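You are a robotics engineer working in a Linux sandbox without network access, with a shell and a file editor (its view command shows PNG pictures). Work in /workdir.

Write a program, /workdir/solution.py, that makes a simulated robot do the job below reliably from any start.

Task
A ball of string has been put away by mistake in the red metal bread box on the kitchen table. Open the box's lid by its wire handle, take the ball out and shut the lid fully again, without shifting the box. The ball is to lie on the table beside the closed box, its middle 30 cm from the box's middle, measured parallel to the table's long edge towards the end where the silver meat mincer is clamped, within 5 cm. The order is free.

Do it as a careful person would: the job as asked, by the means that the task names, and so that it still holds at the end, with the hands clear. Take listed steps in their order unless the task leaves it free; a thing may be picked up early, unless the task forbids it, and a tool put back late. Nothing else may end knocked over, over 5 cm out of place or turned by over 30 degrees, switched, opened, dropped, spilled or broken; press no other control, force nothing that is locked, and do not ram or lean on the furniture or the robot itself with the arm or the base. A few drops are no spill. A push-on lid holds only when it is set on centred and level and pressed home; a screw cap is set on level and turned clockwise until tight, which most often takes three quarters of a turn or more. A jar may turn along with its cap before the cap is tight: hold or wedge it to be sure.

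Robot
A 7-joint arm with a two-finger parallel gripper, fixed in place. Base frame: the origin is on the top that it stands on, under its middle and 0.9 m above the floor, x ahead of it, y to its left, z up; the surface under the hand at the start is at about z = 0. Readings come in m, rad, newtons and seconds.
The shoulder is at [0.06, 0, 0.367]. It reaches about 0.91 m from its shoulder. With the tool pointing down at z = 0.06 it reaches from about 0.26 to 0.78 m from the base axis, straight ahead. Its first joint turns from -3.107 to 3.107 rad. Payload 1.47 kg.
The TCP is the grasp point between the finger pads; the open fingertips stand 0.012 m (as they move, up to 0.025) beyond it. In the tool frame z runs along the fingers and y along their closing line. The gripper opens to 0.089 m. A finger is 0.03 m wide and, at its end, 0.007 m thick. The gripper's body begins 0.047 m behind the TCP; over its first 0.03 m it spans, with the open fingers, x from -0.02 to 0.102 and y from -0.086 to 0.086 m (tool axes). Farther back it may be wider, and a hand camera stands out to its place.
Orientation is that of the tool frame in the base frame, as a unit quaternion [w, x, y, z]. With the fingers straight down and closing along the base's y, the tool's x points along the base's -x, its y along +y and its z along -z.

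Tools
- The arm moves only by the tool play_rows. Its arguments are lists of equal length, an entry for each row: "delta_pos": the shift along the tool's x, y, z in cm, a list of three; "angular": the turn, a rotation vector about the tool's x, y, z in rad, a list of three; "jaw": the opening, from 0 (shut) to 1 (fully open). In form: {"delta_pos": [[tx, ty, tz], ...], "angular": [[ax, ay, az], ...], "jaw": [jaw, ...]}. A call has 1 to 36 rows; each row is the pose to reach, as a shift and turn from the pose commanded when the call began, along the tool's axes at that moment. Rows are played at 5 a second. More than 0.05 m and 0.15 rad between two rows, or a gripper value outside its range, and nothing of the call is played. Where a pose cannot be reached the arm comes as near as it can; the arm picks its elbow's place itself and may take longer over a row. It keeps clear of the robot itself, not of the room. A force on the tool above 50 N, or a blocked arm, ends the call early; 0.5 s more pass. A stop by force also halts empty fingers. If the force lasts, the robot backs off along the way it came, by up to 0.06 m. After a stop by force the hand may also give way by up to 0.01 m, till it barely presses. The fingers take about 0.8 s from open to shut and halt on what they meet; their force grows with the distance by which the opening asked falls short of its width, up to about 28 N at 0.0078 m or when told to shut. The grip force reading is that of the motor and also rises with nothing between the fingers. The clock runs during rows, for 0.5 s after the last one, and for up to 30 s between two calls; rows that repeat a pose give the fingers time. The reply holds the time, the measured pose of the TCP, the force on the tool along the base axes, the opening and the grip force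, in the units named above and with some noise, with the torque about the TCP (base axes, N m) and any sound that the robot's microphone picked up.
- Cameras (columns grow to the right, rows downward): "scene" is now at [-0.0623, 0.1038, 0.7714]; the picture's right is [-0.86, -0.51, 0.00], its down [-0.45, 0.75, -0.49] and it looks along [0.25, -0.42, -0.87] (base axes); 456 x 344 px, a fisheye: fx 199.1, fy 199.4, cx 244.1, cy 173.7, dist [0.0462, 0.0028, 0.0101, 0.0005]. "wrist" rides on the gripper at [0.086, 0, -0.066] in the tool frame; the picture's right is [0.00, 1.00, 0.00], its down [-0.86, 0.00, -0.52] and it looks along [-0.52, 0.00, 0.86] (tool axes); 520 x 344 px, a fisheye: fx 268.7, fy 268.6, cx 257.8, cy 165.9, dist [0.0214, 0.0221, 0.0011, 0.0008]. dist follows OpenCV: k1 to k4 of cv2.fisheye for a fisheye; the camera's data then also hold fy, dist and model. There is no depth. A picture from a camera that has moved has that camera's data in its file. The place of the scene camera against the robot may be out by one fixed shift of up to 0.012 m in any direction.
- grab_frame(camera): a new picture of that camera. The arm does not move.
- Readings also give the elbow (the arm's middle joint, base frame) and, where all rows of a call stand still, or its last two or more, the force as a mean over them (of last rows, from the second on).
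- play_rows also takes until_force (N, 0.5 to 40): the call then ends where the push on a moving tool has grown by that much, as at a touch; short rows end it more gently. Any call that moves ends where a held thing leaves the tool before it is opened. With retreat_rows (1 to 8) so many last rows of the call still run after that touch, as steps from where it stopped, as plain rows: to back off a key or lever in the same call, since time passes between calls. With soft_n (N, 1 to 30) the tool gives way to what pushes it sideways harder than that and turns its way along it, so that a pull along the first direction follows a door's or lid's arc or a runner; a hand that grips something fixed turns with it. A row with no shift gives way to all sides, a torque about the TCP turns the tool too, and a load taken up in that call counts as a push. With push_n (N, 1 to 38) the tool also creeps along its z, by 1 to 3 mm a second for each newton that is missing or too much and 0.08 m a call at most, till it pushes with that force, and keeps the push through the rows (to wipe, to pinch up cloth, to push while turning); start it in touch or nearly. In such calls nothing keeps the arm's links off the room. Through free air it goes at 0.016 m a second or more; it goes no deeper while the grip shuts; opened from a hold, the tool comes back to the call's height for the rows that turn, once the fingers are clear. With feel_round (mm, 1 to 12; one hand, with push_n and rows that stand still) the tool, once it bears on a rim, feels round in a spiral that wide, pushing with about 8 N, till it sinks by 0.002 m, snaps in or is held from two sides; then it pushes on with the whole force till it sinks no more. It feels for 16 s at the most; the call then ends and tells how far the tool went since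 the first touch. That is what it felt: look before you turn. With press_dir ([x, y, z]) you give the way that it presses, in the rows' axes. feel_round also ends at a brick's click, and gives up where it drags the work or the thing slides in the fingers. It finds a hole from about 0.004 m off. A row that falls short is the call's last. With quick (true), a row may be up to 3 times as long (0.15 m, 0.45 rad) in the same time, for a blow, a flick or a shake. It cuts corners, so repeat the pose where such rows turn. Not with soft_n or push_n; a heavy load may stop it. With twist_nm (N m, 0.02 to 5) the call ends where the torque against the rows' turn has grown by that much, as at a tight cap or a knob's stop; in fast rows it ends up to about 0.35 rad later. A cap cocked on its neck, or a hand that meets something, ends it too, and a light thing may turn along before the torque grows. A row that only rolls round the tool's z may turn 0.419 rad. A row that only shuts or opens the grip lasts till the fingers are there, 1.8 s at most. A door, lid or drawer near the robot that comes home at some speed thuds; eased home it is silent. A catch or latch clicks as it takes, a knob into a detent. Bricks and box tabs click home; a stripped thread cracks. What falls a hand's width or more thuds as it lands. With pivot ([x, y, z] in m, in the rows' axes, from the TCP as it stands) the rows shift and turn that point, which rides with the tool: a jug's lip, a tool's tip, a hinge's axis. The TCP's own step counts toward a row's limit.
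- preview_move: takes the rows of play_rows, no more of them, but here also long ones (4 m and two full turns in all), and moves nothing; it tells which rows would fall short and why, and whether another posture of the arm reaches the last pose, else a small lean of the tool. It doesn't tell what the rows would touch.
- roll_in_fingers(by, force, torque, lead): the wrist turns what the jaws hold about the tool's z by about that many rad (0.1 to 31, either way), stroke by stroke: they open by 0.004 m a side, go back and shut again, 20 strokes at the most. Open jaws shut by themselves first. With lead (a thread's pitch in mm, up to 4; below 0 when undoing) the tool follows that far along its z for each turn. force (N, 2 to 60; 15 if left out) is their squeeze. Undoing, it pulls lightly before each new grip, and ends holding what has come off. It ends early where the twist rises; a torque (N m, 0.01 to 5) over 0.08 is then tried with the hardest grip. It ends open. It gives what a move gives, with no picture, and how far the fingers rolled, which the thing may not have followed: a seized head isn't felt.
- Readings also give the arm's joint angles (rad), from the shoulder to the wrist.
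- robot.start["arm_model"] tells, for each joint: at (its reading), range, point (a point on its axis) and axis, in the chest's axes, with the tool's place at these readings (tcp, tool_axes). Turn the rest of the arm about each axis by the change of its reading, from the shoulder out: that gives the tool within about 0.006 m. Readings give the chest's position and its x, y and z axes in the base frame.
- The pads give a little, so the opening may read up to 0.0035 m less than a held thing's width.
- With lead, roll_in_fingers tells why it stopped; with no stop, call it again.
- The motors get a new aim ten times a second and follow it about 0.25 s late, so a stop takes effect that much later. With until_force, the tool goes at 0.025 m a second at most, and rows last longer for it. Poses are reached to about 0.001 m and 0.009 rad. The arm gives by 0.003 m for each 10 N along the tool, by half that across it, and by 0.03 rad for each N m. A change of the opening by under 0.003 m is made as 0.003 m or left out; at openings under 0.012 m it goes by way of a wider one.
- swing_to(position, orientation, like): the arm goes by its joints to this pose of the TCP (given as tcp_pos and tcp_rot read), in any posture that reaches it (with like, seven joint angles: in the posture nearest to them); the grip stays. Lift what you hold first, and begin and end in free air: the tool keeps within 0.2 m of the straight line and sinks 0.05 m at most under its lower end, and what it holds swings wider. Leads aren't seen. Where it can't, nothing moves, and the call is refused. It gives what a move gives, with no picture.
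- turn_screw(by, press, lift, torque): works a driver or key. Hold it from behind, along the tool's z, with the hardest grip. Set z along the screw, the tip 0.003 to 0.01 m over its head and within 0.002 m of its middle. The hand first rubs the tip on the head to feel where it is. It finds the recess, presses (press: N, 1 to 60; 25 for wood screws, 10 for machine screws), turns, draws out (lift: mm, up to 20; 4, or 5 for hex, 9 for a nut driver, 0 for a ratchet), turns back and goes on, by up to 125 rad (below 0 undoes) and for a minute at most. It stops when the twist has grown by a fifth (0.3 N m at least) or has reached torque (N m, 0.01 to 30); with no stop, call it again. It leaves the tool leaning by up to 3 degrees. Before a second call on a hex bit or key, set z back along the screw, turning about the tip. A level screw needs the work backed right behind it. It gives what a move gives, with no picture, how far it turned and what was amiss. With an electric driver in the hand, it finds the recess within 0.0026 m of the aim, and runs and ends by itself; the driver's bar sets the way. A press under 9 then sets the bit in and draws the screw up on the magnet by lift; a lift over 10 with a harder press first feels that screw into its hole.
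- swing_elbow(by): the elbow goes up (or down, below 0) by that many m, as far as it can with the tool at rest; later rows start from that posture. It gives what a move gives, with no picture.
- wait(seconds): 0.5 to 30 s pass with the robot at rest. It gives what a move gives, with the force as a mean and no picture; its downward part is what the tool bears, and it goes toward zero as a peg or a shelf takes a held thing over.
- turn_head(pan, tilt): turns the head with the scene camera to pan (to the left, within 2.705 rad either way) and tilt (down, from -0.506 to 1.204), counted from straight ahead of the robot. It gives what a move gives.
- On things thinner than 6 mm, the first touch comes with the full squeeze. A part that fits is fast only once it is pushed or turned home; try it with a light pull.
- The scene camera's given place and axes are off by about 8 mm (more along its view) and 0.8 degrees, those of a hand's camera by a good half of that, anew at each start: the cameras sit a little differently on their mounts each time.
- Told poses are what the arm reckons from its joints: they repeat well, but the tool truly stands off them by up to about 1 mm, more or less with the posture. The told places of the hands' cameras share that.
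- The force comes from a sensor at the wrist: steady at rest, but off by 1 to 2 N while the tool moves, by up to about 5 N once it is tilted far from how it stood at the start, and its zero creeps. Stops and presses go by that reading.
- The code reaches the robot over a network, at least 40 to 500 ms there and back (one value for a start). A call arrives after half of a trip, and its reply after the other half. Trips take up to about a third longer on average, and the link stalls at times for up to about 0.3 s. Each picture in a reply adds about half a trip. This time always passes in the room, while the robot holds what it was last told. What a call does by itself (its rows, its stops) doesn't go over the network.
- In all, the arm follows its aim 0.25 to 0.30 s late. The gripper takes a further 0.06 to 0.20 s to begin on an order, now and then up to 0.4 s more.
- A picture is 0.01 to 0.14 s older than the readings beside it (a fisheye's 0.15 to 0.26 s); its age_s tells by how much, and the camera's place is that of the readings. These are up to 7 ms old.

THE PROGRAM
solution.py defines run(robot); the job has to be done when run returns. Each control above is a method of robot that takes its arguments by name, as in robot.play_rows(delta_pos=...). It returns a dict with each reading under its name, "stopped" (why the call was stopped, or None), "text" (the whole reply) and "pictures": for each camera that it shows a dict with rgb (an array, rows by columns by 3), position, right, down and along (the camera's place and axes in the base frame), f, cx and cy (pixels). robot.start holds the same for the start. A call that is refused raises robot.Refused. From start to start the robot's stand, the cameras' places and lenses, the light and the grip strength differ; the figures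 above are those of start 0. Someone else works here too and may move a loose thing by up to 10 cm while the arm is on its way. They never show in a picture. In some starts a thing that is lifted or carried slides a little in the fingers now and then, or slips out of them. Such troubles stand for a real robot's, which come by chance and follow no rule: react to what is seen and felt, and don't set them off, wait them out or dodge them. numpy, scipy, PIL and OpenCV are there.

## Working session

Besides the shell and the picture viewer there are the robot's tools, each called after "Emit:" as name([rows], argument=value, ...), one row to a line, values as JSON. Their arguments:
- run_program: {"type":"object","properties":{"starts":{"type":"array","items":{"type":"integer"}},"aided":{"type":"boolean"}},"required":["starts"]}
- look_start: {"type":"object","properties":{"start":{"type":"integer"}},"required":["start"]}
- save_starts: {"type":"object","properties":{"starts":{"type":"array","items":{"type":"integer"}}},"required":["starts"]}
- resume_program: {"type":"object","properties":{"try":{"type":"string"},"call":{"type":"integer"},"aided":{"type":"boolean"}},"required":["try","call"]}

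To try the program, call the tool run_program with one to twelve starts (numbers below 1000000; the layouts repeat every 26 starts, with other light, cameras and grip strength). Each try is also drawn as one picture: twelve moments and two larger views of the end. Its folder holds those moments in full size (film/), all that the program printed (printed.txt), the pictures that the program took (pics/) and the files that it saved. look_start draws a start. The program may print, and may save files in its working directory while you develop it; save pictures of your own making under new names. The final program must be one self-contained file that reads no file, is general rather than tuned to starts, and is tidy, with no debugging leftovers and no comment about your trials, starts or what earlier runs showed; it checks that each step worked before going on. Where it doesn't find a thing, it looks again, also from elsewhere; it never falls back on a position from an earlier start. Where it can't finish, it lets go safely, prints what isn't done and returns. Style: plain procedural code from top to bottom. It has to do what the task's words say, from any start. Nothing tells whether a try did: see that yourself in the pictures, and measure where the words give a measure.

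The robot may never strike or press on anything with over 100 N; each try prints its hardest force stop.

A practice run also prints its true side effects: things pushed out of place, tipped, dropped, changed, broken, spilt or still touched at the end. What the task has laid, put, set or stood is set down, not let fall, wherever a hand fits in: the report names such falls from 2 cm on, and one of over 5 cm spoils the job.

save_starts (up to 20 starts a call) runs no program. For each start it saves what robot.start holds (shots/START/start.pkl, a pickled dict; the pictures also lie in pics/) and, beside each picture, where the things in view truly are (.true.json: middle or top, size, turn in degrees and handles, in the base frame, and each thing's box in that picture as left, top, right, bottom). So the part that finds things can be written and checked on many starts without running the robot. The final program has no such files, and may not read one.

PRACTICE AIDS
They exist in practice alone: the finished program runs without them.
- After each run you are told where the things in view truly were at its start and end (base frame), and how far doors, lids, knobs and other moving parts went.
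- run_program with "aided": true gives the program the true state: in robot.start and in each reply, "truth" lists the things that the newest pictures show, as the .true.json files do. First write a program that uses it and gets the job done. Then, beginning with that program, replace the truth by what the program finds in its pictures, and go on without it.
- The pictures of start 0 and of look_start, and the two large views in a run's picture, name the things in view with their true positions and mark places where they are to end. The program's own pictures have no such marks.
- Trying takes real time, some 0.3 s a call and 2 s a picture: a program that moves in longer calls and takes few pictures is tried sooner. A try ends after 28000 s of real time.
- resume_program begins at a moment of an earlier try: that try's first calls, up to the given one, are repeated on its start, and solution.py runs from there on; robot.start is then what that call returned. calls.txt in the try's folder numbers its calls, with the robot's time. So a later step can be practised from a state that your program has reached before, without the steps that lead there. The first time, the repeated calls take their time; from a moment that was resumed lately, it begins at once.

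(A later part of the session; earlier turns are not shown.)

```bash
cd /workdir && cat dev/sol.py
```

```text
"""Take the ball of string out of the bread box, lay it on the table and shut the box.

The box's own axes start on the table under the middle of the lid's hinge: u runs to
the box's front, v along the hinge, z up. Lengths are in m; lid and hand angles are in degrees.
"""
import cv2
import numpy as np
from scipy.ndimage import map_coordinates
from scipy.spatial import cKDTree
from scipy.spatial.transform import Rotation

UP = np.array([0.0, 0.0, 1.0])

# The shape of the box and of the ball.
FLOOR_Z = 0.010             # height of the box's floor and of the hinge
LID_RADIUS = 0.1694
HALF_WIDTH = 0.178
SILL = (0.1692, 0.006)      # u, z of the floor's front edge
SEAM = (-0.002, 0.1803)     # u, z of the gap between lid and top
REAR = (-0.085, 0.183)      # u, z of the top's rear edge
MIDDLE_U = 0.044
WIRE_ARM = 0.2056           # from the hinge to the handle's bar
WIRE_RISE = 12.1            # the bar's angle above level when the lid is shut
WIRE_WIDTH = 0.008
LID_OPEN = 75.0             # a little short of the lid's stop
BALL_RADIUS = 0.029
BALL_HALF_HEIGHT = 0.026

GOAL_DISTANCE = 0.30
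GOAL_SLACK = 0.02
WIRE_JAW = 0.3              # opening with which the fingers pass the wire
WIRE_BACK = 0.012           # the wire is held this far beyond the TCP
BALL_BACK = 0.009           # and the ball's middle this far
CARRY_LIFT = 0.008


# ---------------------------------------------------------------- moving

def measured_pose(reply):
    w, x, y, z = reply["tcp_rot"]
    return np.array(reply["tcp_pos"], float), Rotation.from_quat([x, y, z, w]).as_matrix()


def move(job, poses, jaw=None, step=0.03, rest=0, **options):
    """Go through the poses in straight lines. True if the last one was reached."""
    if jaw is not None:
        job["jaw"] = float(jaw)
    rows = []
    p0, r0 = job["pose"]
    for p, r in poses:
        turn = Rotation.from_matrix(r0.T @ r).as_rotvec()
        count = int(np.ceil(max(1, np.linalg.norm(p - p0) / step, np.linalg.norm(turn) / 0.12)))
        for share in np.arange(1, count + 1) / count:
            rows.append((p0 + share * (p - p0), r0 @ Rotation.from_rotvec(share * turn).as_matrix()))
        p0, r0 = p, r
    rows += [rows[-1]] * rest
    for first in range(0, len(rows), 36):
        part = rows[first:first + 36]
        p0, r0 = job["pose"]
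        reply = job["robot"].play_rows(
            delta_pos=[(100 * r0.T @ (p - p0)).tolist() for p, _ in part],
            angular=[Rotation.from_matrix(r0.T @ r).as_rotvec().tolist() for _, r in part],
            jaw=[job["jaw"]] * len(part), **options)
        job["reply"], job["pose"] = reply, part[-1]
        p, r = measured_pose(reply)
        short = (np.linalg.norm(p - part[-1][0]) > 0.006
                 or Rotation.from_matrix(r.T @ part[-1][1]).magnitude() > 0.05)
        if reply["stopped"] or short or "out of reach" in reply["text"]:
            job["pose"] = p, r
            return False
    return True


def set_jaw(job, jaw):
    """Open or shut the fingers where they are and return their opening."""
    move(job, [job["pose"]], jaw)
    return job["reply"]["gripper_width"]


def back_off(job, distance):
    p, r = job["pose"]
    return move(job, [(p - distance * r[:, 2], r)], step=0.02, rest=3)


def lean_elbow(job):
    """Put the elbow on the side where the wrist stays bent while the hand points at the box."""
    p, r = job["pose"]
    like = np.array(job["reply"]["joint angles"], float)
    twist = -np.sign(np.cross(p, r[:, 2])[2])
    like[0] += like[2] - twist
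    like[2] = twist
    x, y, z, w = Rotation.from_matrix(r).as_quat()
    try:
        job["reply"] = job["robot"].swing_to(
            position=p.tolist(), orientation=[w, x, y, z], like=like.tolist())
    except job["robot"].Refused:
        return
    if job["reply"]["stopped"]:
        job["pose"] = measured_pose(job["reply"])


def about(axis, degrees):
    return Rotation.from_euler(axis, degrees, degrees=True).as_matrix()


def box_axes(box):
    return about("z", np.degrees(box[2]))


def to_base(box, points):
    return np.asarray(points, float) @ box_axes(box).T + [box[0], box[1], box[3]]


def to_box(box, points):
    return (np.asarray(points, float) - [box[0], box[1], box[3]]) @ box_axes(box)


def hand_axes(box, pitch, roll=0, yaw=0):
    """The hand pointing at the box's front and down by pitch.

    With roll 0 the camera trails below the hand; with roll 90 it is beside it, towards +v.
    """
    straight_down = np.diag([1.0, -1.0, -1.0])
    return box_axes(box) @ about("z", yaw) @ about("y", 90 - pitch) @ straight_down @ about("z", -roll)


def go_to(job, u, v, z, pitch, roll=0, jaw=1):
    pose = to_base(job["box"], [u, v, z]), hand_axes(job["box"], pitch, roll)
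    return move(job, [pose], jaw, rest=3)


# ---------------------------------------------------------------- cameras

def as_view(job, picture):
    return dict(picture, rgb=picture["rgb"].astype(np.float32),
                tool=measured_pose(job["reply"]), gap=job["reply"]["gripper_width"])


def look(job, camera="wrist"):
    return as_view(job, job["robot"].grab_frame(camera=camera)["pictures"][camera])


def camera_pose(view, mount):
    """The camera's place and axes, corrected by its mount's shift and turn."""
    axes = np.column_stack([view["right"], view["down"], view["along"]])
    return view["position"] + axes @ mount[:3], axes @ Rotation.from_rotvec(mount[3:]).as_matrix()


def lens(view, angle):
    """Distance from the picture's middle, in focal lengths, of a ray at this angle."""
    if view.get("model") != "fisheye":
        return np.tan(np.minimum(angle, 1.5))
    return angle * (1 + sum(k * angle ** (2 * i + 2) for i, k in enumerate(view["dist"])))


def project(view, mount, points):
    eye, axes = camera_pose(view, mount)
    q = (points - eye) @ axes
    across = np.hypot(q[..., 0], q[..., 1]) + 1e-12
    scale = lens(view, np.arctan2(across, q[..., 2])) / across
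    return np.stack([view["cx"] + view["f"] * scale * q[..., 0],
                     view["cy"] + view.get("fy", view["f"]) * scale * q[..., 1]], -1)


def rays(view, mount, columns, rows):
    x, y = (columns - view["cx"]) / view["f"], (rows - view["cy"]) / view.get("fy", view["f"])
    across = np.hypot(x, y) + 1e-12
    angles = np.linspace(0, 1.5, 300)
    angle = np.interp(across, lens(view, angles), angles)
    q = np.stack([np.sin(angle) * x / across, np.sin(angle) * y / across, np.cos(angle)], -1)
    return q @ camera_pose(view, mount)[1].T


def sample(image, pixels):
    return map_coordinates(image, [pixels[..., 1], pixels[..., 0]], order=1, mode="nearest")


def in_sight(view, mount, points, margin=6):
    """Which points are inside the picture and not behind the hand."""
    pixels = project(view, mount, points)
    size = np.array(view["rgb"].shape[1::-1])
    seen = np.all((pixels > margin) & (pixels < size - 1 - margin), -1)
    p, r = view["tool"]
    eye = (view["position"] - p) @ r
    if np.linalg.norm(eye) < 0.15:
        ray = (points - p) @ r - eye
        for face in (0.018, -0.018):
            share = (face - eye[0]) / np.minimum(ray[..., 0], -1e-9)
            y, z = eye[1] + share * ray[..., 1], eye[2] + share * ray[..., 2]
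            finger = (z < 0.033 - 0.14 * view["gap"]) & (np.abs(y) > view["gap"] / 2 - 0.005)
            seen &= ~((share < 1) & (finger | (z < -0.03)))
    return seen


def level_grid(middle, reach, cell):
    steps = np.arange(-reach, reach + cell / 2, cell)
    x, y = np.meshgrid(steps, steps)
    return np.stack([x, y, 0 * x], -1) + middle


def red_mask(view):
    r, g, b = cv2.split(cv2.GaussianBlur(view["rgb"], (0, 0), 1))
    return ((r > 40) & (r > 2.1 * g) & (r > 1.8 * b) & (g - b < 0.2 * (r - b))).astype(np.float32)


# ---------------------------------------------------------------- seeing the box

def red_spot(views):
    """The middle of the largest red patch within reach, or None."""
    grid = level_grid([0, 0, 0.1], 1.0, 0.01)
    votes = np.zeros(grid.shape[:2], np.float32)
    for view in views:
        red = sample(red_mask(view), project(view, np.zeros(6), grid))
        votes += in_sight(view, np.zeros(6), grid, 1) * (1.1 * red - 0.1)
    radius = np.hypot(grid[..., 0], grid[..., 1])
    votes = cv2.GaussianBlur(votes, (0, 0), 7) * ((radius > 0.35) & (radius < 0.9))
    best = np.unravel_index(np.argmax(votes), votes.shape)
    return grid[best] if votes[best] > 0.1 else None


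def rough_box(view, mount):
    """The box's pose from the outline of its red patch, or None. Its front faces the robot."""
    spot = red_spot([view])
    if spot is None:
        return None
    cell = 0.005
    grid = level_grid(spot, 0.4, cell)
    red = (sample(red_mask(view), project(view, mount, grid)) > 0.5) & in_sight(view, mount, grid, 1)
    red = cv2.morphologyEx(red.astype(np.uint8), cv2.MORPH_CLOSE, np.ones((5, 5), np.uint8))
    outlines = cv2.findContours(red, cv2.RETR_EXTERNAL, cv2.CHAIN_APPROX_SIMPLE)[0]
    if not outlines:
        return None
    middle, size, turn = cv2.minAreaRect(max(outlines, key=cv2.contourArea))
    middle = grid[0, 0, :2] + cell * np.array(middle)
    yaw = np.radians(turn if size[0] < size[1] else turn + 90)
    if middle @ [np.cos(yaw), np.sin(yaw)] > 0:
        yaw += np.pi
    return np.r_[middle - 0.02 * np.array([np.cos(yaw), np.sin(yaw)]), yaw, 0.0]


def box_edges(eye, opened):
    """Points on the edges of the box's red faces: (points, along, inward, kind) for each edge."""
    span = np.linspace(-0.16, 0.16, 33)

    def bar(u, z, v=span):
        return np.column_stack([u + 0 * v, v, z + 0 * v])

    if opened:
        u = np.linspace(0.03, 0.16, 20)
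        return [(bar(*SILL), [0, 1, 0], [-1, 0, 0], "outline")] + [
            (bar(u, FLOOR_Z, side * HALF_WIDTH + 0 * u), [1, 0, 0], [0, -side, 0], "wall")
            for side in (-1, 1)]
    high = eye[2] > 0.25
    arc = np.radians(np.arange(12, 85 if high else 70, 3))
    edges = [(bar(LID_RADIUS * np.cos(arc), FLOOR_Z + LID_RADIUS * np.sin(arc), side * HALF_WIDTH + 0 * arc),
              bar(-np.sin(arc), np.cos(arc), 0 * arc), [0, -side, 0], "wall") for side in (-1, 1)]
    u, z = eye[0], eye[2] - FLOOR_Z
    graze = np.arctan2(z, u) - np.arccos(min(1, LID_RADIUS / np.hypot(u, z)))
    front = (LID_RADIUS * np.cos(graze), FLOOR_Z + LID_RADIUS * np.sin(graze)) if graze > 0 else SILL
    clear_of_legs = span[np.abs(np.abs(span) - 0.06) > 0.012]
    edges.append((bar(*front, clear_of_legs), [0, 1, 0], [-1, 0, 0], "outline"))
    if high:
        edges += [(bar(*SEAM), [0, 1, 0], [1, 0, 0], "seam"), (bar(*REAR), [0, 1, 0], [1, 0, 0], "outline")]
    return edges


def match_edges(view, box, mount, opened, reach):
    """Search across each edge of the model, by reach pixels either way, for that edge in the picture."""
    def pixels(points):
        return project(view, mount, to_base(box, points))

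    offsets = np.arange(-reach - 3, reach + 3.1, 0.5)
    found, expected = [], 0
    for points, along, inward, kind in box_edges(to_box(box, view["position"]), opened):
        at = pixels(points)
        tangent = pixels(points + 0.001 * np.asarray(along)) - at
        tangent /= np.linalg.norm(tangent, axis=1, keepdims=True)
        normal = tangent[:, ::-1] * [1, -1]
        normal *= np.sign(np.sum(normal * (at - pixels(points + 0.001 * np.asarray(inward))), 1))[:, None]
        strips = (at[:, None, None] + offsets[:, None, None] * normal[:, None, None]
                  + np.arange(-2, 3)[:, None] * tangent[:, None, None])
        red, green = (sample(view["rgb"][..., c], strips).mean(2) for c in (0, 1))
        tone = red - green if kind == "outline" else red
        if kind == "seam":
            score = tone[:, :-12] + tone[:, 12:] - 2 * tone[:, 6:-6]
        else:
            score = tone[:, 3:-9] + tone[:, 4:-8] - tone[:, 8:-4] - tone[:, 9:-3]
        score *= red[:, :-12] > 1.25 * green[:, :-12]
        peak = 1 + np.argmax(score[:, 1:-1], 1)
        before, top, after = (score[np.arange(len(peak)), peak + k] for k in (-1, 0, 1))
        shift = offsets[6 + peak] + 0.5 * np.clip(
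            (before - after) / (2 * np.minimum(before + after - 2 * top, -1e-6)), -1, 1)
        seen = in_sight(view, mount, to_base(box, points))
        expected += seen.sum()
        found.append(np.hstack([points, at + shift[:, None] * normal, normal])[seen & (top > 20)])
    return np.vstack(found), expected


def fit_box(job, views, box, opened=False, reaches=(14, 10, 6, 3, 3)):
    """Fit the box's pose and the camera's mount to the views.

    Returns both, and the share of edge points that agree in the worst view.
    """
    def misses(state, view, found):
        at = project(view, state[4:], to_base(state[:4], found[:, :3]))
        return np.sum((at - found[:, 3:5]) * found[:, 5:7], 1)

    state = np.r_[box, job["mount"]]
    prior = np.r_[box[:3], 0.0, job["mount_prior"]]
    firmness = 1 / np.r_[1, 1, 1, 0.001, job["mount_doubt"]] ** 2
    for reach in reaches:
        matches = [(view, *match_edges(view, state[:4], state[4:], opened, reach)) for view in views]
        for _ in range(4):
            miss, *nudged = [np.concatenate([misses(state + nudge, view, found) for view, found, _ in matches])
                             for nudge in np.vstack([np.zeros(10), 1e-5 * np.eye(10)])]
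            slope = (np.array(nudged) - miss) / 1e-5
            weighted = slope / (1 + (4 * miss / reach) ** 2) / (reach / 3) ** 2
            state = state - np.linalg.solve(weighted @ slope.T + np.diag(firmness),
                                            weighted @ miss + firmness * (state - prior))
    share = min(np.sum(np.abs(misses(state, view, found)) < 1.8) / max(expected, 20)
                for view, found, expected in matches)
    return state[:4], state[4:], share


def locate_box(job, view, opened=False):
    """Find the box in one view, from its last pose or else from scratch. True if it was found."""
    guesses = [] if job["box"] is None else [job["box"]]
    rough = rough_box(view, job["mount"])
    if rough is not None:
        guesses += [np.r_[to_base(rough, [u, 0, 0])[:2], rough[2:]] for u in (0, -0.03, 0.03)]
    for guess in guesses:
        box, mount, share = fit_box(job, [view], guess, opened, (25, 18, 12, 6, 3, 3))
        if share > 0.7:
            job["box"], job["mount"] = box, mount
            return True
    return False


def wire_place(angle):
    rise = np.radians(WIRE_RISE + angle)
    return np.stack([WIRE_ARM * np.cos(rise), 0 * rise, FLOOR_Z + WIRE_ARM * np.sin(rise)], -1)


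def lid_angle(job, view, low, high):
    """The lid's angle from where the bright bar of its handle crosses the red, or None."""
    angles = np.arange(max(low, -3), min(high, 81), 0.2)
    bar = wire_place(angles)[:, None] + np.linspace(-0.04, 0.04, 17)[:, None] * [0, 1, 0]
    eye = to_box(job["box"], camera_pose(view, job["mount"])[0])
    across = np.cross(bar - eye, [0, 1, 0])
    across /= np.linalg.norm(across, axis=-1, keepdims=True)
< truncated lines 352-422 >
...           flaw = np.linalg.norm([np.log(radius * distance / BALL_RADIUS) / 0.2,
                                   np.log(wide / narrow) / 0.3, stray / 0.06])
            u, v, _ = to_box(job["box"], eye + distance * ray)
            if flaw < best_flaw and REAR[0] < u < 0.6 and abs(v) < 0.3:
                best_flaw, best = flaw, eye + distance * ray
    return best


# ---------------------------------------------------------------- finding the box

def search_red_spot(job, views):
    """Look for the box in these views, then with the hand, and the head if any, turned to other sides."""
    spot = red_spot(views)
    p, r = job["pose"]
    for roll, pan in ((0, 0.0), (60, -1.2), (120, 1.2), (180, -2.4), (240, 2.4)):
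        if spot is not None:
            break
        move(job, [(p, r @ about("z", -roll))], rest=3)
        if "head pan, tilt" in job["reply"]:
            job["robot"].turn_head(pan=pan, tilt=0.9)
        spot = red_spot([look(job), look(job, "scene")])
    return spot


def look_down_on(job, spot, aside):
    """Look at a spot from above, with the hand turned off the radial, where its last joint would run out."""
    heading = np.arctan2(-spot[1], -spot[0]) + 0.5 + aside
    axes = hand_axes([0, 0, heading], 90)
    move(job, [(np.r_[spot[:2], 0.43] + 0.2 * axes[:, 0], axes)], 1, rest=3)
    return look(job)


def find_box(job, views, opened=False):
    """Find the box from above, beginning with these views. True if it was found."""
    for aside in (0.0, 0.3, -0.2, 0.6):
        spot = search_red_spot(job, views)
        if spot is None:
            return False
        views = [look_down_on(job, spot, aside)]
        if locate_box(job, views[0], opened):
            job["views"] = views
            return True
    return False


def add_view(job, view, reaches=(14, 10, 6, 3, 3)):
    """Refine the shut box's pose with one more view. False if the views disagree."""
    box, mount, share = fit_box(job, job["views"] + [view], job["box"], False, reaches)
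    if share < 0.6:
        return False
    job["box"], job["mount"] = box, mount
    job["views"].append(view)
    return True


def survey(job, views):
    """Measure the shut box, the camera's mount and the table's edge from several sides."""
    for _ in range(3):
        if not find_box(job, views):
            return False
        for stand in ((0.17, 0.0, 0.28, 85, 0), (0.22, 0.0, 0.38, 80, 45), (0.20, 0.06, 0.33, 70, 90)):
            go_to(job, *stand)
            views = [look(job)]
            if not add_view(job, views[0]):
                break
        else:
            return True
    return False


def find_goal(job):
    """Where the ball's middle is to lie, or None."""
    stands = [(0.25, -0.10, 0.40, 90), (0.30, -0.18, 0.36, 90)]
    views = list(job["views"])
    while job["towards_mincer"] is None and (views or stands):
        if not views:
            go_to(job, *stands.pop(0))
            views.append(look(job))
        job["towards_mincer"] = table_direction(job, views.pop(0))
    if job["towards_mincer"] is None:
        return None
    return to_base(job["box"], [MIDDLE_U, 0, BALL_HALF_HEIGHT]) + GOAL_DISTANCE * job["towards_mincer"]


def look_inside(job):
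    """Look into the open box from the front and follow it if it has moved. None if it is lost."""
    go_to(job, 0.18, 0.0, 0.26, 75)
    view = look(job)
    if fit_box(job, [view], job["box"], True, (3,))[2] > 0.7:
        before = job["box"]
        if locate_box(job, view, True) and np.linalg.norm((job["box"] - before)[:2]) < 0.003:
            job["box"] = before
        return view
    if not locate_box(job, view, True):
        go_to(job, 0.25, 0.0, 0.42, 90)
        if not find_box(job, [look(job)], True):
            return None
    go_to(job, 0.18, 0.0, 0.26, 75)
    return look(job)


# ---------------------------------------------------------------- the lid

def wire_pose(job, angle, back=WIRE_BACK):
    axes = hand_axes(job["box"], 45 + angle / 3, 90)
    return to_base(job["box"], wire_place(angle)) - back * axes[:, 2], axes


def held_angle(job):
    """The lid's angle from where the hand holds the wire."""
    p, r = measured_pose(job["reply"])
    u, _, z = to_box(job["box"], p + WIRE_BACK * r[:, 2])
    return np.degrees(np.arctan2(z - FLOOR_Z, u)) - WIRE_RISE


def holds_wire(job):
    return abs(job["reply"]["gripper_width"] - WIRE_WIDTH) < 0.004


def face_wire(job):
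    """Bring the fingers in front of the handle and look at it."""
    go_to(job, 0.20, 0.06, 0.33, 70, 90)
    lean_elbow(job)
    move(job, [wire_pose(job, job["lid"], 0.07)], WIRE_JAW, rest=3)
    return look(job)


def take_wire(job):
    if not move(job, [wire_pose(job, job["lid"])], WIRE_JAW, step=0.01, until_force=5):
        return False
    set_jaw(job, 0)
    return holds_wire(job)


def leave_wire(job):
    set_jaw(job, WIRE_JAW)
    back_off(job, 0.06)


def turn_lid(job, target):
    """Lead the handle along its arc, a stretch at a time. True if it got there."""
    while abs(target - job["lid"]) > 0.01:
        end = job["lid"] + np.clip(target - job["lid"], -19, 19)
        angles = np.linspace(job["lid"], end, 2 + int(abs(end - job["lid"]) / 2))[1:]
        arrived = move(job, [wire_pose(job, angle) for angle in angles], rest=2)
        job["lid"] = end if arrived else held_angle(job)
        if not arrived or not holds_wire(job) or np.linalg.norm(job["reply"]["force"]) > 25:
            return False
    return True


def press_lid_home(job):
    """Ease the lid down until it meets the floor. True if that was at the shut angle."""
    for force in (8, 14, 22):
        angles = np.arange(job["lid"] - 0.3, -2.5, -0.3)
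        move(job, [wire_pose(job, angle) for angle in angles], until_force=force)
        job["lid"] = max(held_angle(job), 0.0)
        if job["lid"] < 0.8 or not holds_wire(job):
            break
    return job["lid"] < 0.8 and holds_wire(job)


def aim_at_wire(job):
    """Face the handle of a lid that is not shut, wherever the lid has come to rest."""
    for _ in range(3):
        angle = lid_angle(job, face_wire(job), job["lid"] - 10, job["lid"] + 10)
        if angle is not None:
            job["lid"] = angle
            return move(job, [wire_pose(job, angle, 0.05)])
        go_to(job, 0.30, 0.0, 0.28, 70)
        angle = lid_angle(job, look(job), -3, 81)
        if angle is None:
            return False
        job["lid"] = angle
    return False


def open_lid(job):
    for _ in range(4):
        if job["lid"] > 1:
            aimed = aim_at_wire(job)
        else:
            aimed = add_view(job, face_wire(job), (5, 3, 3))
        if aimed:
            job["mount_prior"], job["mount_doubt"] = job["mount"], np.full(6, 1e-5)
            opened = take_wire(job) and turn_lid(job, LID_OPEN)
            leave_wire(job)
            if opened:
                return True
        if job["lid"] <= 1:
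            go_to(job, 0.25, 0.0, 0.40, 90)
            if not survey(job, [look(job)]):
                return False
    return False


def shut_lid(job):
    for _ in range(4):
        if job["lid"] > 45:
            look_inside(job)
        if not aim_at_wire(job):
            continue
        shut = take_wire(job) and turn_lid(job, min(job["lid"], 3.0)) and press_lid_home(job)
        leave_wire(job)
        angle = lid_angle(job, look(job), job["lid"] - 10, job["lid"] + 10)
        if angle is not None:
            job["lid"] = angle
        if shut and job["lid"] < 1:
            return True
    return False


# ---------------------------------------------------------------- the ball

def block(*ranges):
    """Points 5 mm apart that fill a block."""
    steps = [np.linspace(low, high, 1 + int(np.ceil((high - low) / 0.005))) for low, high in ranges]
    return np.stack(np.meshgrid(*steps), -1).reshape(-1, 3)


def box_cloud(lid):
    """Points on the box's walls, top, lid and handle, in its own axes."""
    width = (-HALF_WIDTH, HALF_WIDTH)
    walls = np.vstack([block((REAR[0], 0.18), (v, v), (0, 0.185)) for v in width])
    walls = walls[(walls[:, 0] < 0) | (np.hypot(walls[:, 0], walls[:, 2] - FLOOR_Z) < 0.177)]
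    rim = block((LID_RADIUS, LID_RADIUS), width, (0, 0))
    shell = [rim @ about("y", -angle).T + FLOOR_Z * UP for angle in np.arange(lid, 120, 1.7)]
    return np.vstack([walls, *shell, wire_place(lid) + block((0, 0), (-0.065, 0.065), (0, 0)),
                      block((REAR[0], SEAM[0]), width, (SEAM[1], SEAM[1])),
                      block((REAR[0], REAR[0]), width, (0, REAR[1]))])


def hand_cloud():
    """Points in the open fingers, their links, the camera and the wrist, in the tool's axes."""
    wrist = block((-0.045, 0.045), (-0.045, 0.045), (-0.22, -0.08))
    wrist = wrist[np.abs(np.hypot(wrist[:, 0], wrist[:, 1]) - 0.038) < 0.003]
    return np.vstack([block((-0.015, 0.015), (y, y), (-0.047, 0.02)) for y in (-0.053, 0.053)]
                     + [block((-0.02, 0.02), (y, y), (-0.077, -0.047)) for y in (-0.086, 0.086)]
                     + [block((0.102, 0.102), (-0.025, 0.025), (-0.09, -0.047)), wrist])


def choose_grasp(job, ball):
    """The hand's pitch and yaw with which it comes at the ball clear of the box, or None."""
    box, hand = job["box"], hand_cloud()
    obstacles = cKDTree(box_cloud(job["lid"]))
    ground = FLOOR_Z if in_box(job, ball) else 0.0
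    best_room, best = 0.005, None
    for yaw in (0, -15, 15, -30, 30, -45, 45):
        for pitch in (63, 70, 58, 80, 54):
            axes = hand_axes(box, pitch, 0, yaw)
            points = to_box(box, ball + (hand - BALL_BACK * UP) @ axes.T)
            way = box_axes(box).T @ axes[:, 2]
            swept = np.vstack([points - back * way for back in (0, 0.03, 0.06, 0.09, 0.12)])
            room = min(obstacles.query(swept, distance_upper_bound=0.012)[0].min(), 0.012)
            if room > best_room and points[:, 2].min() > ground + 0.004:
                best_room, best = room, (pitch, yaw)
        if best_room >= 0.012:
            break
    return best


def search_ball(job, inside_first):
    """Look for the ball in the box and on the table, from several places."""
    stands = [(0.33, 0.0, 0.28, 90), (0.40, -0.08, 0.40, 90), (0.25, -0.12, 0.38, 90)]
    if job["lid"] > 45:
        stands.insert(0 if inside_first else 1, "inside")
        stands.append((0.24, -0.05, 0.18, 60))
    for stand in stands:
        if stand == "inside":
            view = look_inside(job)
        else:
            go_to(job, *stand)
            view = look(job)
        ball = None if view is None else see_ball(job, view)
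        if ball is not None:
            return ball
    return None


def holds_ball(job):
    return 0.04 < job["reply"]["gripper_width"] < 0.07


def take_ball(job, ball):
    """Close in on the ball, looking again on the way, and grip it. Returns the hand's pitch, or None."""
    for back in (0.16, 0.07):
        grasp = choose_grasp(job, ball)
        if grasp is None:
            return None
        axes = hand_axes(job["box"], grasp[0], 0, grasp[1])
        if not move(job, [(ball - back * axes[:, 2], axes)], 1, step=0.02, rest=3):
            return None
        before, ball = ball, see_ball(job, look(job))
        if ball is None or (back < 0.1 and np.linalg.norm(ball - before) > 0.015):
            back_off(job, 0.16 - back)
            return None
    above = ball - 0.06 * axes[:, 2], axes
    if move(job, [above, (ball - BALL_BACK * axes[:, 2], axes)], step=0.01, until_force=5):
        set_jaw(job, 0)
        if holds_ball(job):
            return grasp[0]
        set_jaw(job, 1)
    back_off(job, 0.14)
    return None


def carry_ball(job, pitch, goal):
    """Carry the ball low over the floor and the table to the goal and set it down. True if it got there."""
    p, r = job["pose"]
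    u, v, _ = to_box(job["box"], p)
    axes = hand_axes(job["box"], pitch)
    end = goal - BALL_BACK * axes[:, 2]
    way = []
    if u < SILL[0] + 0.05:
        way = [(to_base(job["box"], [SILL[0] + 0.05, v / 2, 0]) + (p[2] + CARRY_LIFT) * UP, r)]
    carried = (move(job, [(p + CARRY_LIFT * UP, r)], step=0.003) and holds_ball(job)
               and move(job, way + [(end + CARRY_LIFT * UP, axes)], step=0.012) and holds_ball(job))
    if holds_ball(job):
        p, r = job["pose"]
        move(job, [(np.r_[p[:2], end[2] - 0.012], r)], step=0.002, until_force=3)
    set_jaw(job, 1)
    p, r = job["pose"]
    if to_box(job["box"], p)[0] < SILL[0]:
        back_off(job, 0.14)
    else:
        move(job, [(p + 0.12 * UP, r)], step=0.02)
    return carried


def lay_ball(job, inside_first):
    """Bring the ball to its goal, again if it slips or is moved. True once it is seen lying there."""
    for attempt in range(9):
        ball = search_ball(job, inside_first)
        goal = find_goal(job)
        if ball is None or goal is None:
            return False
        off = np.linalg.norm((ball - goal)[:2])
        if off < GOAL_SLACK or attempt == 8:
            return off < 2 * GOAL_SLACK
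        pitch = take_ball(job, ball)
        inside_first = in_box(job, ball)
        if pitch is not None and carry_ball(job, pitch, goal):
            inside_first = False


# ---------------------------------------------------------------- the job

def do_job(job):
    """Do the steps in turn and return what is left undone."""
    views = [as_view(job, picture) for picture in job["robot"].start["pictures"].values()]
    p, r = job["pose"]
    move(job, [(np.array([0.93 * p[0], 0.93 * p[1], max(p[2], 0.43)]), r)], 1)
    if not survey(job, views):
        return ["the bread box was not found; the ball is still in it"]
    if find_goal(job) is None:
        return ["the table's long edge was not found; the ball is still in the box"]

    undone = []
    opened = open_lid(job)
    if not opened:
        undone.append("the lid could not be opened; the ball is still in the box")
    laid = opened and lay_ball(job, True)
    if job["lid"] > 1 and not shut_lid(job):
        undone.append("the lid is not fully shut")
    if opened and not (laid and lay_ball(job, False)):
        undone.append("the ball does not lie at its place")
    go_to(job, 0.33, 0.0, 0.28, 90)
    return undone


def run(robot):
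    job = {"robot": robot, "reply": robot.start, "pose": measured_pose(robot.start), "jaw": 1.0,
           "box": None, "lid": 0.0, "views": [], "towards_mincer": None,
           "mount": np.zeros(6), "mount_prior": np.zeros(6),
           "mount_doubt": np.array([0.005, 0.005, 0.008, 0.008, 0.008, 0.008])}
    try:
        undone = do_job(job)
    except robot.Refused as refusal:
        undone = [f"the job was broken off, as the robot refused a call: {refusal}"]
        job["pose"] = measured_pose(job["reply"])
        set_jaw(job, min(1.0, job["reply"]["gripper_width"] / 0.089 + 0.2))
        back_off(job, 0.08)
    for item in undone:
        print("Not done:", item)
    if not undone:
        print("Done: the ball lies at its place and the lid is shut.")
```

```bash
cd /workdir && cat dev/t2.py && ls dev runs && cat dev/aided.py
```

```text
import pickle,glob,json,sys,numpy as np,time
import sol
from see0 import view_of,truth_box
np.set_printoptions(precision=1,suppress=True,linewidth=200)
def newjob(r): return {"reply":r,"box":None,"lid":0.,"views":[],"mount":np.zeros(6),"mount_prior":np.zeros(6),"mount_doubt":np.array([0.005,0.005,0.008,0.008,0.008,0.008])}
o=[]
for i in range(26):
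    s=pickle.load(open(f'/workdir/shots/{i}/start.pkl','rb'));job=newjob(s)
    lid=[t for c in('scene','wrist') for t in json.load(open(f'/workdir/shots/{i}/pics/000_{c}.true.json'))['things'] if t['name']=='bread bin lid'][0]
    c=np.array(lid['pivot'][:2])+.044*np.array([-.707,.707])
    V=[sol.as_view(job,p) for p in s['pictures'].values()]
    e=[sol.red_spot(v) for v in (V,V[:1],V[1:])]
    o.append('%d:'%i+'/'.join('-' if x is None else '%d'%(100*np.linalg.norm(x[:2]-c)) for x in e))
print(' '.join(o))
for rn in sorted(glob.glob('/workdir/runs/006_*')):
    L=dict(pickle.load(open(rn+'/log.pkl','rb')));tb=truth_box(L['start']);job=newjob(L['start'])
    v=view_of(L,'v0');t=time.time()
    rb=sol.rough_box(v,np.zeros(6));w=lambda d:np.r_[d[:2],(d[2]+np.pi)%(2*np.pi)-np.pi]*1e3
    ok=sol.locate_box(job,v);job['views']=[v]
    oks=[sol.add_view(job,view_of(L,t),(5,3,3) if t=='v4' else (14,10,6,3,3)) for t in('v2','v1','v3','v4')]
    print(rn[-10:],'rough',w(rb-tb),ok,all(oks),w(job['box']-tb),'%.1fs'%(time.time()-t))
    job["mount_prior"], job["mount_doubt"] = job["mount"], np.full(6, 1e-5)
    d=[sol.table_direction(job,view_of(L,t)) for t in('v0','v1','v2','v3','e1')]
    print('   table',[None if x is None else round(float(np.degrees(np.arctan2(x[1],x[0]))),1) for x in d],end=' ')
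    print('lid',{t:(lambda a:None if a is None else round(float(a),1))(sol.lid_angle(job,view_of(L,t),-3,81)) for t in('v1','v2','v4','v7','b1','b8','c1','e1')})
    out={}
    for t in('v0','v1','v3','b1','b2','b3','b7','b8','e1'):
        b=sol.see_ball(job,view_of(L,t));tr=[x for x in L[t]['truth'] if x['name']=='string ball']
        out[t]=None if b is None else (np.round((b-tr[0]['centre'])[:2]*1e3).astype(int).tolist() if tr else 'FALSE')
    print('   ball',out)
    j=dict(job,box=None);ok=sol.locate_box(j,view_of(L,'b1'),True);print('   open',ok,ok and w(j['box']-tb))
dev:
aided.py
kin.py
logm.py
mont.py
plan.py
see0.py
shape.pkl
sol.py
t1.py
t2.py

runs:
002_start1
004_start0
005_start0
005_start10
005_start8
006_start1
006_start2
006_start3
006_start4
006_start5
006_start6
006_start7
006_start9
import pickle
import numpy as np
from scipy.spatial.transform import Rotation as Rot

UP = np.array([0., 0., 1.])
S = {}
LOG = []

def pose_of(r):
    w, x, y, z = r["tcp_rot"]
    return np.array(r["tcp_pos"], float), Rot.from_quat([x, y, z, w]).as_matrix()

def note(tag, r):
    p, R = pose_of(r)
    print(file=open('trace.txt', 'a'), *(tag, 't', r['time'], 'p', p, 'err mm', np.round((p - S['p']) * 1e3, 1), 'rot', np.round(Rot.from_matrix(R @ S['R'].T).as_rotvec(), 4), 'F', r['force'], 'M', r['moment'], 'w', r['gripper_width'], r['gripper_force'], r['stopped'], 'q', r['joint angles'], list(r.get('pictures', {}))))

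def play(robot, poses, jaw, tag='', **kw):
    for i in range(0, len(poses), 36):
        part = poses[i:i + 36]
        p0, R0 = S['p'], S['R']
        r = robot.play_rows(delta_pos=[(100 * R0.T @ (p - p0)).tolist() for p, R in part],
                            angular=[Rot.from_matrix(R0.T @ R).as_rotvec().tolist() for p, R in part],
                            jaw=[float(jaw)] * len(part), **kw)
        S['p'], S['R'] = part[-1]
        note(tag, r)
        odd = [l for l in r['text'].split('\n') if l.split(':')[0] not in ('time','tcp_pos','tcp_rot','force','moment','gripper_width','gripper_force','joint angles','elbow',"joints allow a turn about the tool's z of",'chest position','chest axes','head pan, tilt')]
        odd = [l for l in odd if not l.startswith('mean force')]
        if odd: print('   ODD', tag, [o[:75] for o in odd])
        if r['stopped'] or np.linalg.norm(pose_of(r)[0] - S['p']) > 0.006:
            S['p'], S['R'] = pose_of(r)
            break
    S['r'] = r
    return r

def line(p, R, step=0.03, turn=0.12, start=None):
    p0, R0 = start or (S['p'], S['R'])
    v = Rot.from_matrix(R0.T @ R).as_rotvec()
    n = int(max(1, np.ceil(np.linalg.norm(p - p0) / step), np.ceil(np.linalg.norm(v) / turn)))
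    return [(p0 + (p - p0) * k / n, R0 @ Rot.from_rotvec(v * k / n).as_matrix()) for k in range(1, n + 1)]

def snap(robot, tag, cam='wrist'):
    r = robot.grab_frame(camera=cam)
    LOG.append((tag, r))
    pickle.dump(LOG, open('log.pkl', 'wb'))
    return r

def tool(z, x):
    z = z / np.linalg.norm(z)
    x = x - z * (x @ z); x /= np.linalg.norm(x)
    return np.column_stack([x, np.cross(z, x), z])


def elbow(robot, j3=-1.0):
    q = np.array(S['r']['joint angles'])
    q[0] += q[2] - j3; q[2] = j3
    x, y, z, w = Rot.from_matrix(S['R']).as_quat()
    r = robot.swing_to(position=S['p'].tolist(), orientation=[w, x, y, z], like=q.tolist())
    note('swing', r)
    S['r'] = r

def find(r, name):
    return ([t for t in r['truth'] if t['name'] == name] or [None])[0]

def run(robot):
    S['p'], S['R'] = pose_of(robot.start)
    LOG.append(('start', robot.start))
    lid = find(robot.start, 'bread bin lid')
    a = np.array(lid['axis']); a /= np.linalg.norm(a)
    n = np.cross(UP, a)
    piv = np.array(lid['pivot'])
    P = lambda u, v, z: np.array([piv[0], piv[1], 0]) + u * n + v * a + z * UP
    def aim(pitch, x):
        t = np.radians(pitch)
        return tool(-n * np.cos(t) - UP * np.sin(t), x)
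    def at(deg, back=0.012):
        th = np.radians(12.1 + deg)
        R = aim(45 + deg * 25 / 78, -a)
        return P(0.2056 * np.cos(th), 0, 0.01 + 0.2056 * np.sin(th)) - back * R[:, 2], R
    p = S['p'].copy(); p[2] = 0.43; p[:2] *= 0.93
    play(robot, line(p, S['R']), 1, 'up')
    c = P(0.06, 0, 0); d = -c / np.linalg.norm(c)
    play(robot, line(c + 0.2 * d + 0.43 * UP, tool(-UP, d)), 1, 'view0')
    snap(robot, 'v0')
    play(robot, line(P(0.2, 0, 0.40), aim(90, n)), 1, 'view')
    snap(robot, 'v1')
    play(robot, line(P(0.17, 0, 0.28), aim(85, n)), 1, 'view2')
    snap(robot, 'v2')
    play(robot, line(P(0.2, -0.06, 0.33), aim(70, -a)), 1, 'view3')
    snap(robot, 'v3')
    elbow(robot)
    play(robot, line(*at(0, 0.07)), 0.3, 'pre')
    snap(robot, 'v4')
    play(robot, line(*at(0), 0.01), 0.3, 'in', until_force=5)
    snap(robot, 'v5')
    play(robot, [at(0)], 0, 'shut')
    for a0 in range(0, 76, 19):
        r = play(robot, [at(a0 + 19 * k / 8) for k in range(1, 9)] + [at(a0 + 19)] * 2, 0, 'arc')
        if r['stopped']: break
    r = snap(robot, 'v6')
    print('lid', find(r, 'bread bin lid')['now'])
    play(robot, [(S['p'], S['R'])], 0.3, 'open')
    play(robot, line(*at(76, 0.06)), 0.3, 'back')
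    snap(robot, 'v7')
    play(robot, line(P(0.17, 0, 0.26), aim(75, n)), 1, 'view5')
    r = snap(robot, 'b1')
    ball = find(r, 'string ball'); print('ball', ball['centre'])
    R = aim(63, n)
    b = np.array(ball['centre'])
    play(robot, line(b - 0.16 * R[:, 2], R), 1, 'b-pre')
    r = snap(robot, 'b2')
    ball = find(r, 'string ball'); print('ball', ball['centre']); b = np.array(ball['centre'])
    play(robot, line(b - 0.07 * R[:, 2], R, 0.015), 1, 'b-pre2')
    r = snap(robot, 'b3')
    ball = find(r, 'string ball'); print('ball', ball['centre']); b = np.array(ball['centre'])
    play(robot, line(b - 0.009 * R[:, 2], R, 0.01), 1, 'b-in', until_force=5)
    r = snap(robot, 'b4')
    print('ball', (find(r, 'string ball') or {}).get('centre'))
    play(robot, [(S['p'], R)], 0, 'grip')
    r = snap(robot, 'b5')
    z0 = S['p'][2]
    play(robot, line(S['p'] - 0.015 * R[:, 2], R, 0.005), 0, 'lift')
    play(robot, line(P(0.13, 0, z0 + 0.015), R, 0.015), 0, 'out')
    play(robot, line(P(0.348, 0, z0 + 0.01), R, 0.015), 0, 'carry')
    r = snap(robot, 'b6')
    print('ball', (find(r, 'string ball') or {}).get('centre'))
    play(robot, line(P(0.348, 0, z0 - 0.016), R, 0.002), 0, 'down', until_force=3)
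    play(robot, [(S['p'], R)], 1, 'release')
    play(robot, line(S['p'] + 0.12 * UP, R), 1, 'up')
    r = snap(robot, 'b7')
    print('ball', (find(r, 'string ball') or {}).get('centre'))
    play(robot, line(P(0.2, 0, 0.27), aim(75, n)), 1, 'view6')
    snap(robot, 'b8')
    play(robot, line(*at(76, 0.12)), 0.3, 'pre')
    elbow(robot, -0.9)
    play(robot, line(*at(76, 0.06)), 0.3, 'pre')
    snap(robot, 'c1')
    play(robot, line(*at(76), 0.01), 0.3, 'in', until_force=5)
    play(robot, [at(76)], 0, 'shut')
    for a0 in range(76, 4, -18):
        r = play(robot, [at(a0 - 18 * k / 8) for k in range(1, 9)] + [at(a0 - 18)] * 2, 0, 'arc')
        if r['stopped']: break
    r = play(robot, [at(4 - 0.3 * k) for k in range(1, 20)], 0, 'home', until_force=8)
    r = snap(robot, 'c2')
    print('lid', find(r, 'bread bin lid')['now'])
    play(robot, [(S['p'], S['R'])], 0.3, 'open')
    play(robot, line(*at(0, 0.06)), 0.3, 'back')
    play(robot, line(P(0.27, 0, 0.33), aim(90, n)), 1, 'end')
    r = snap(robot, 'e1')
```

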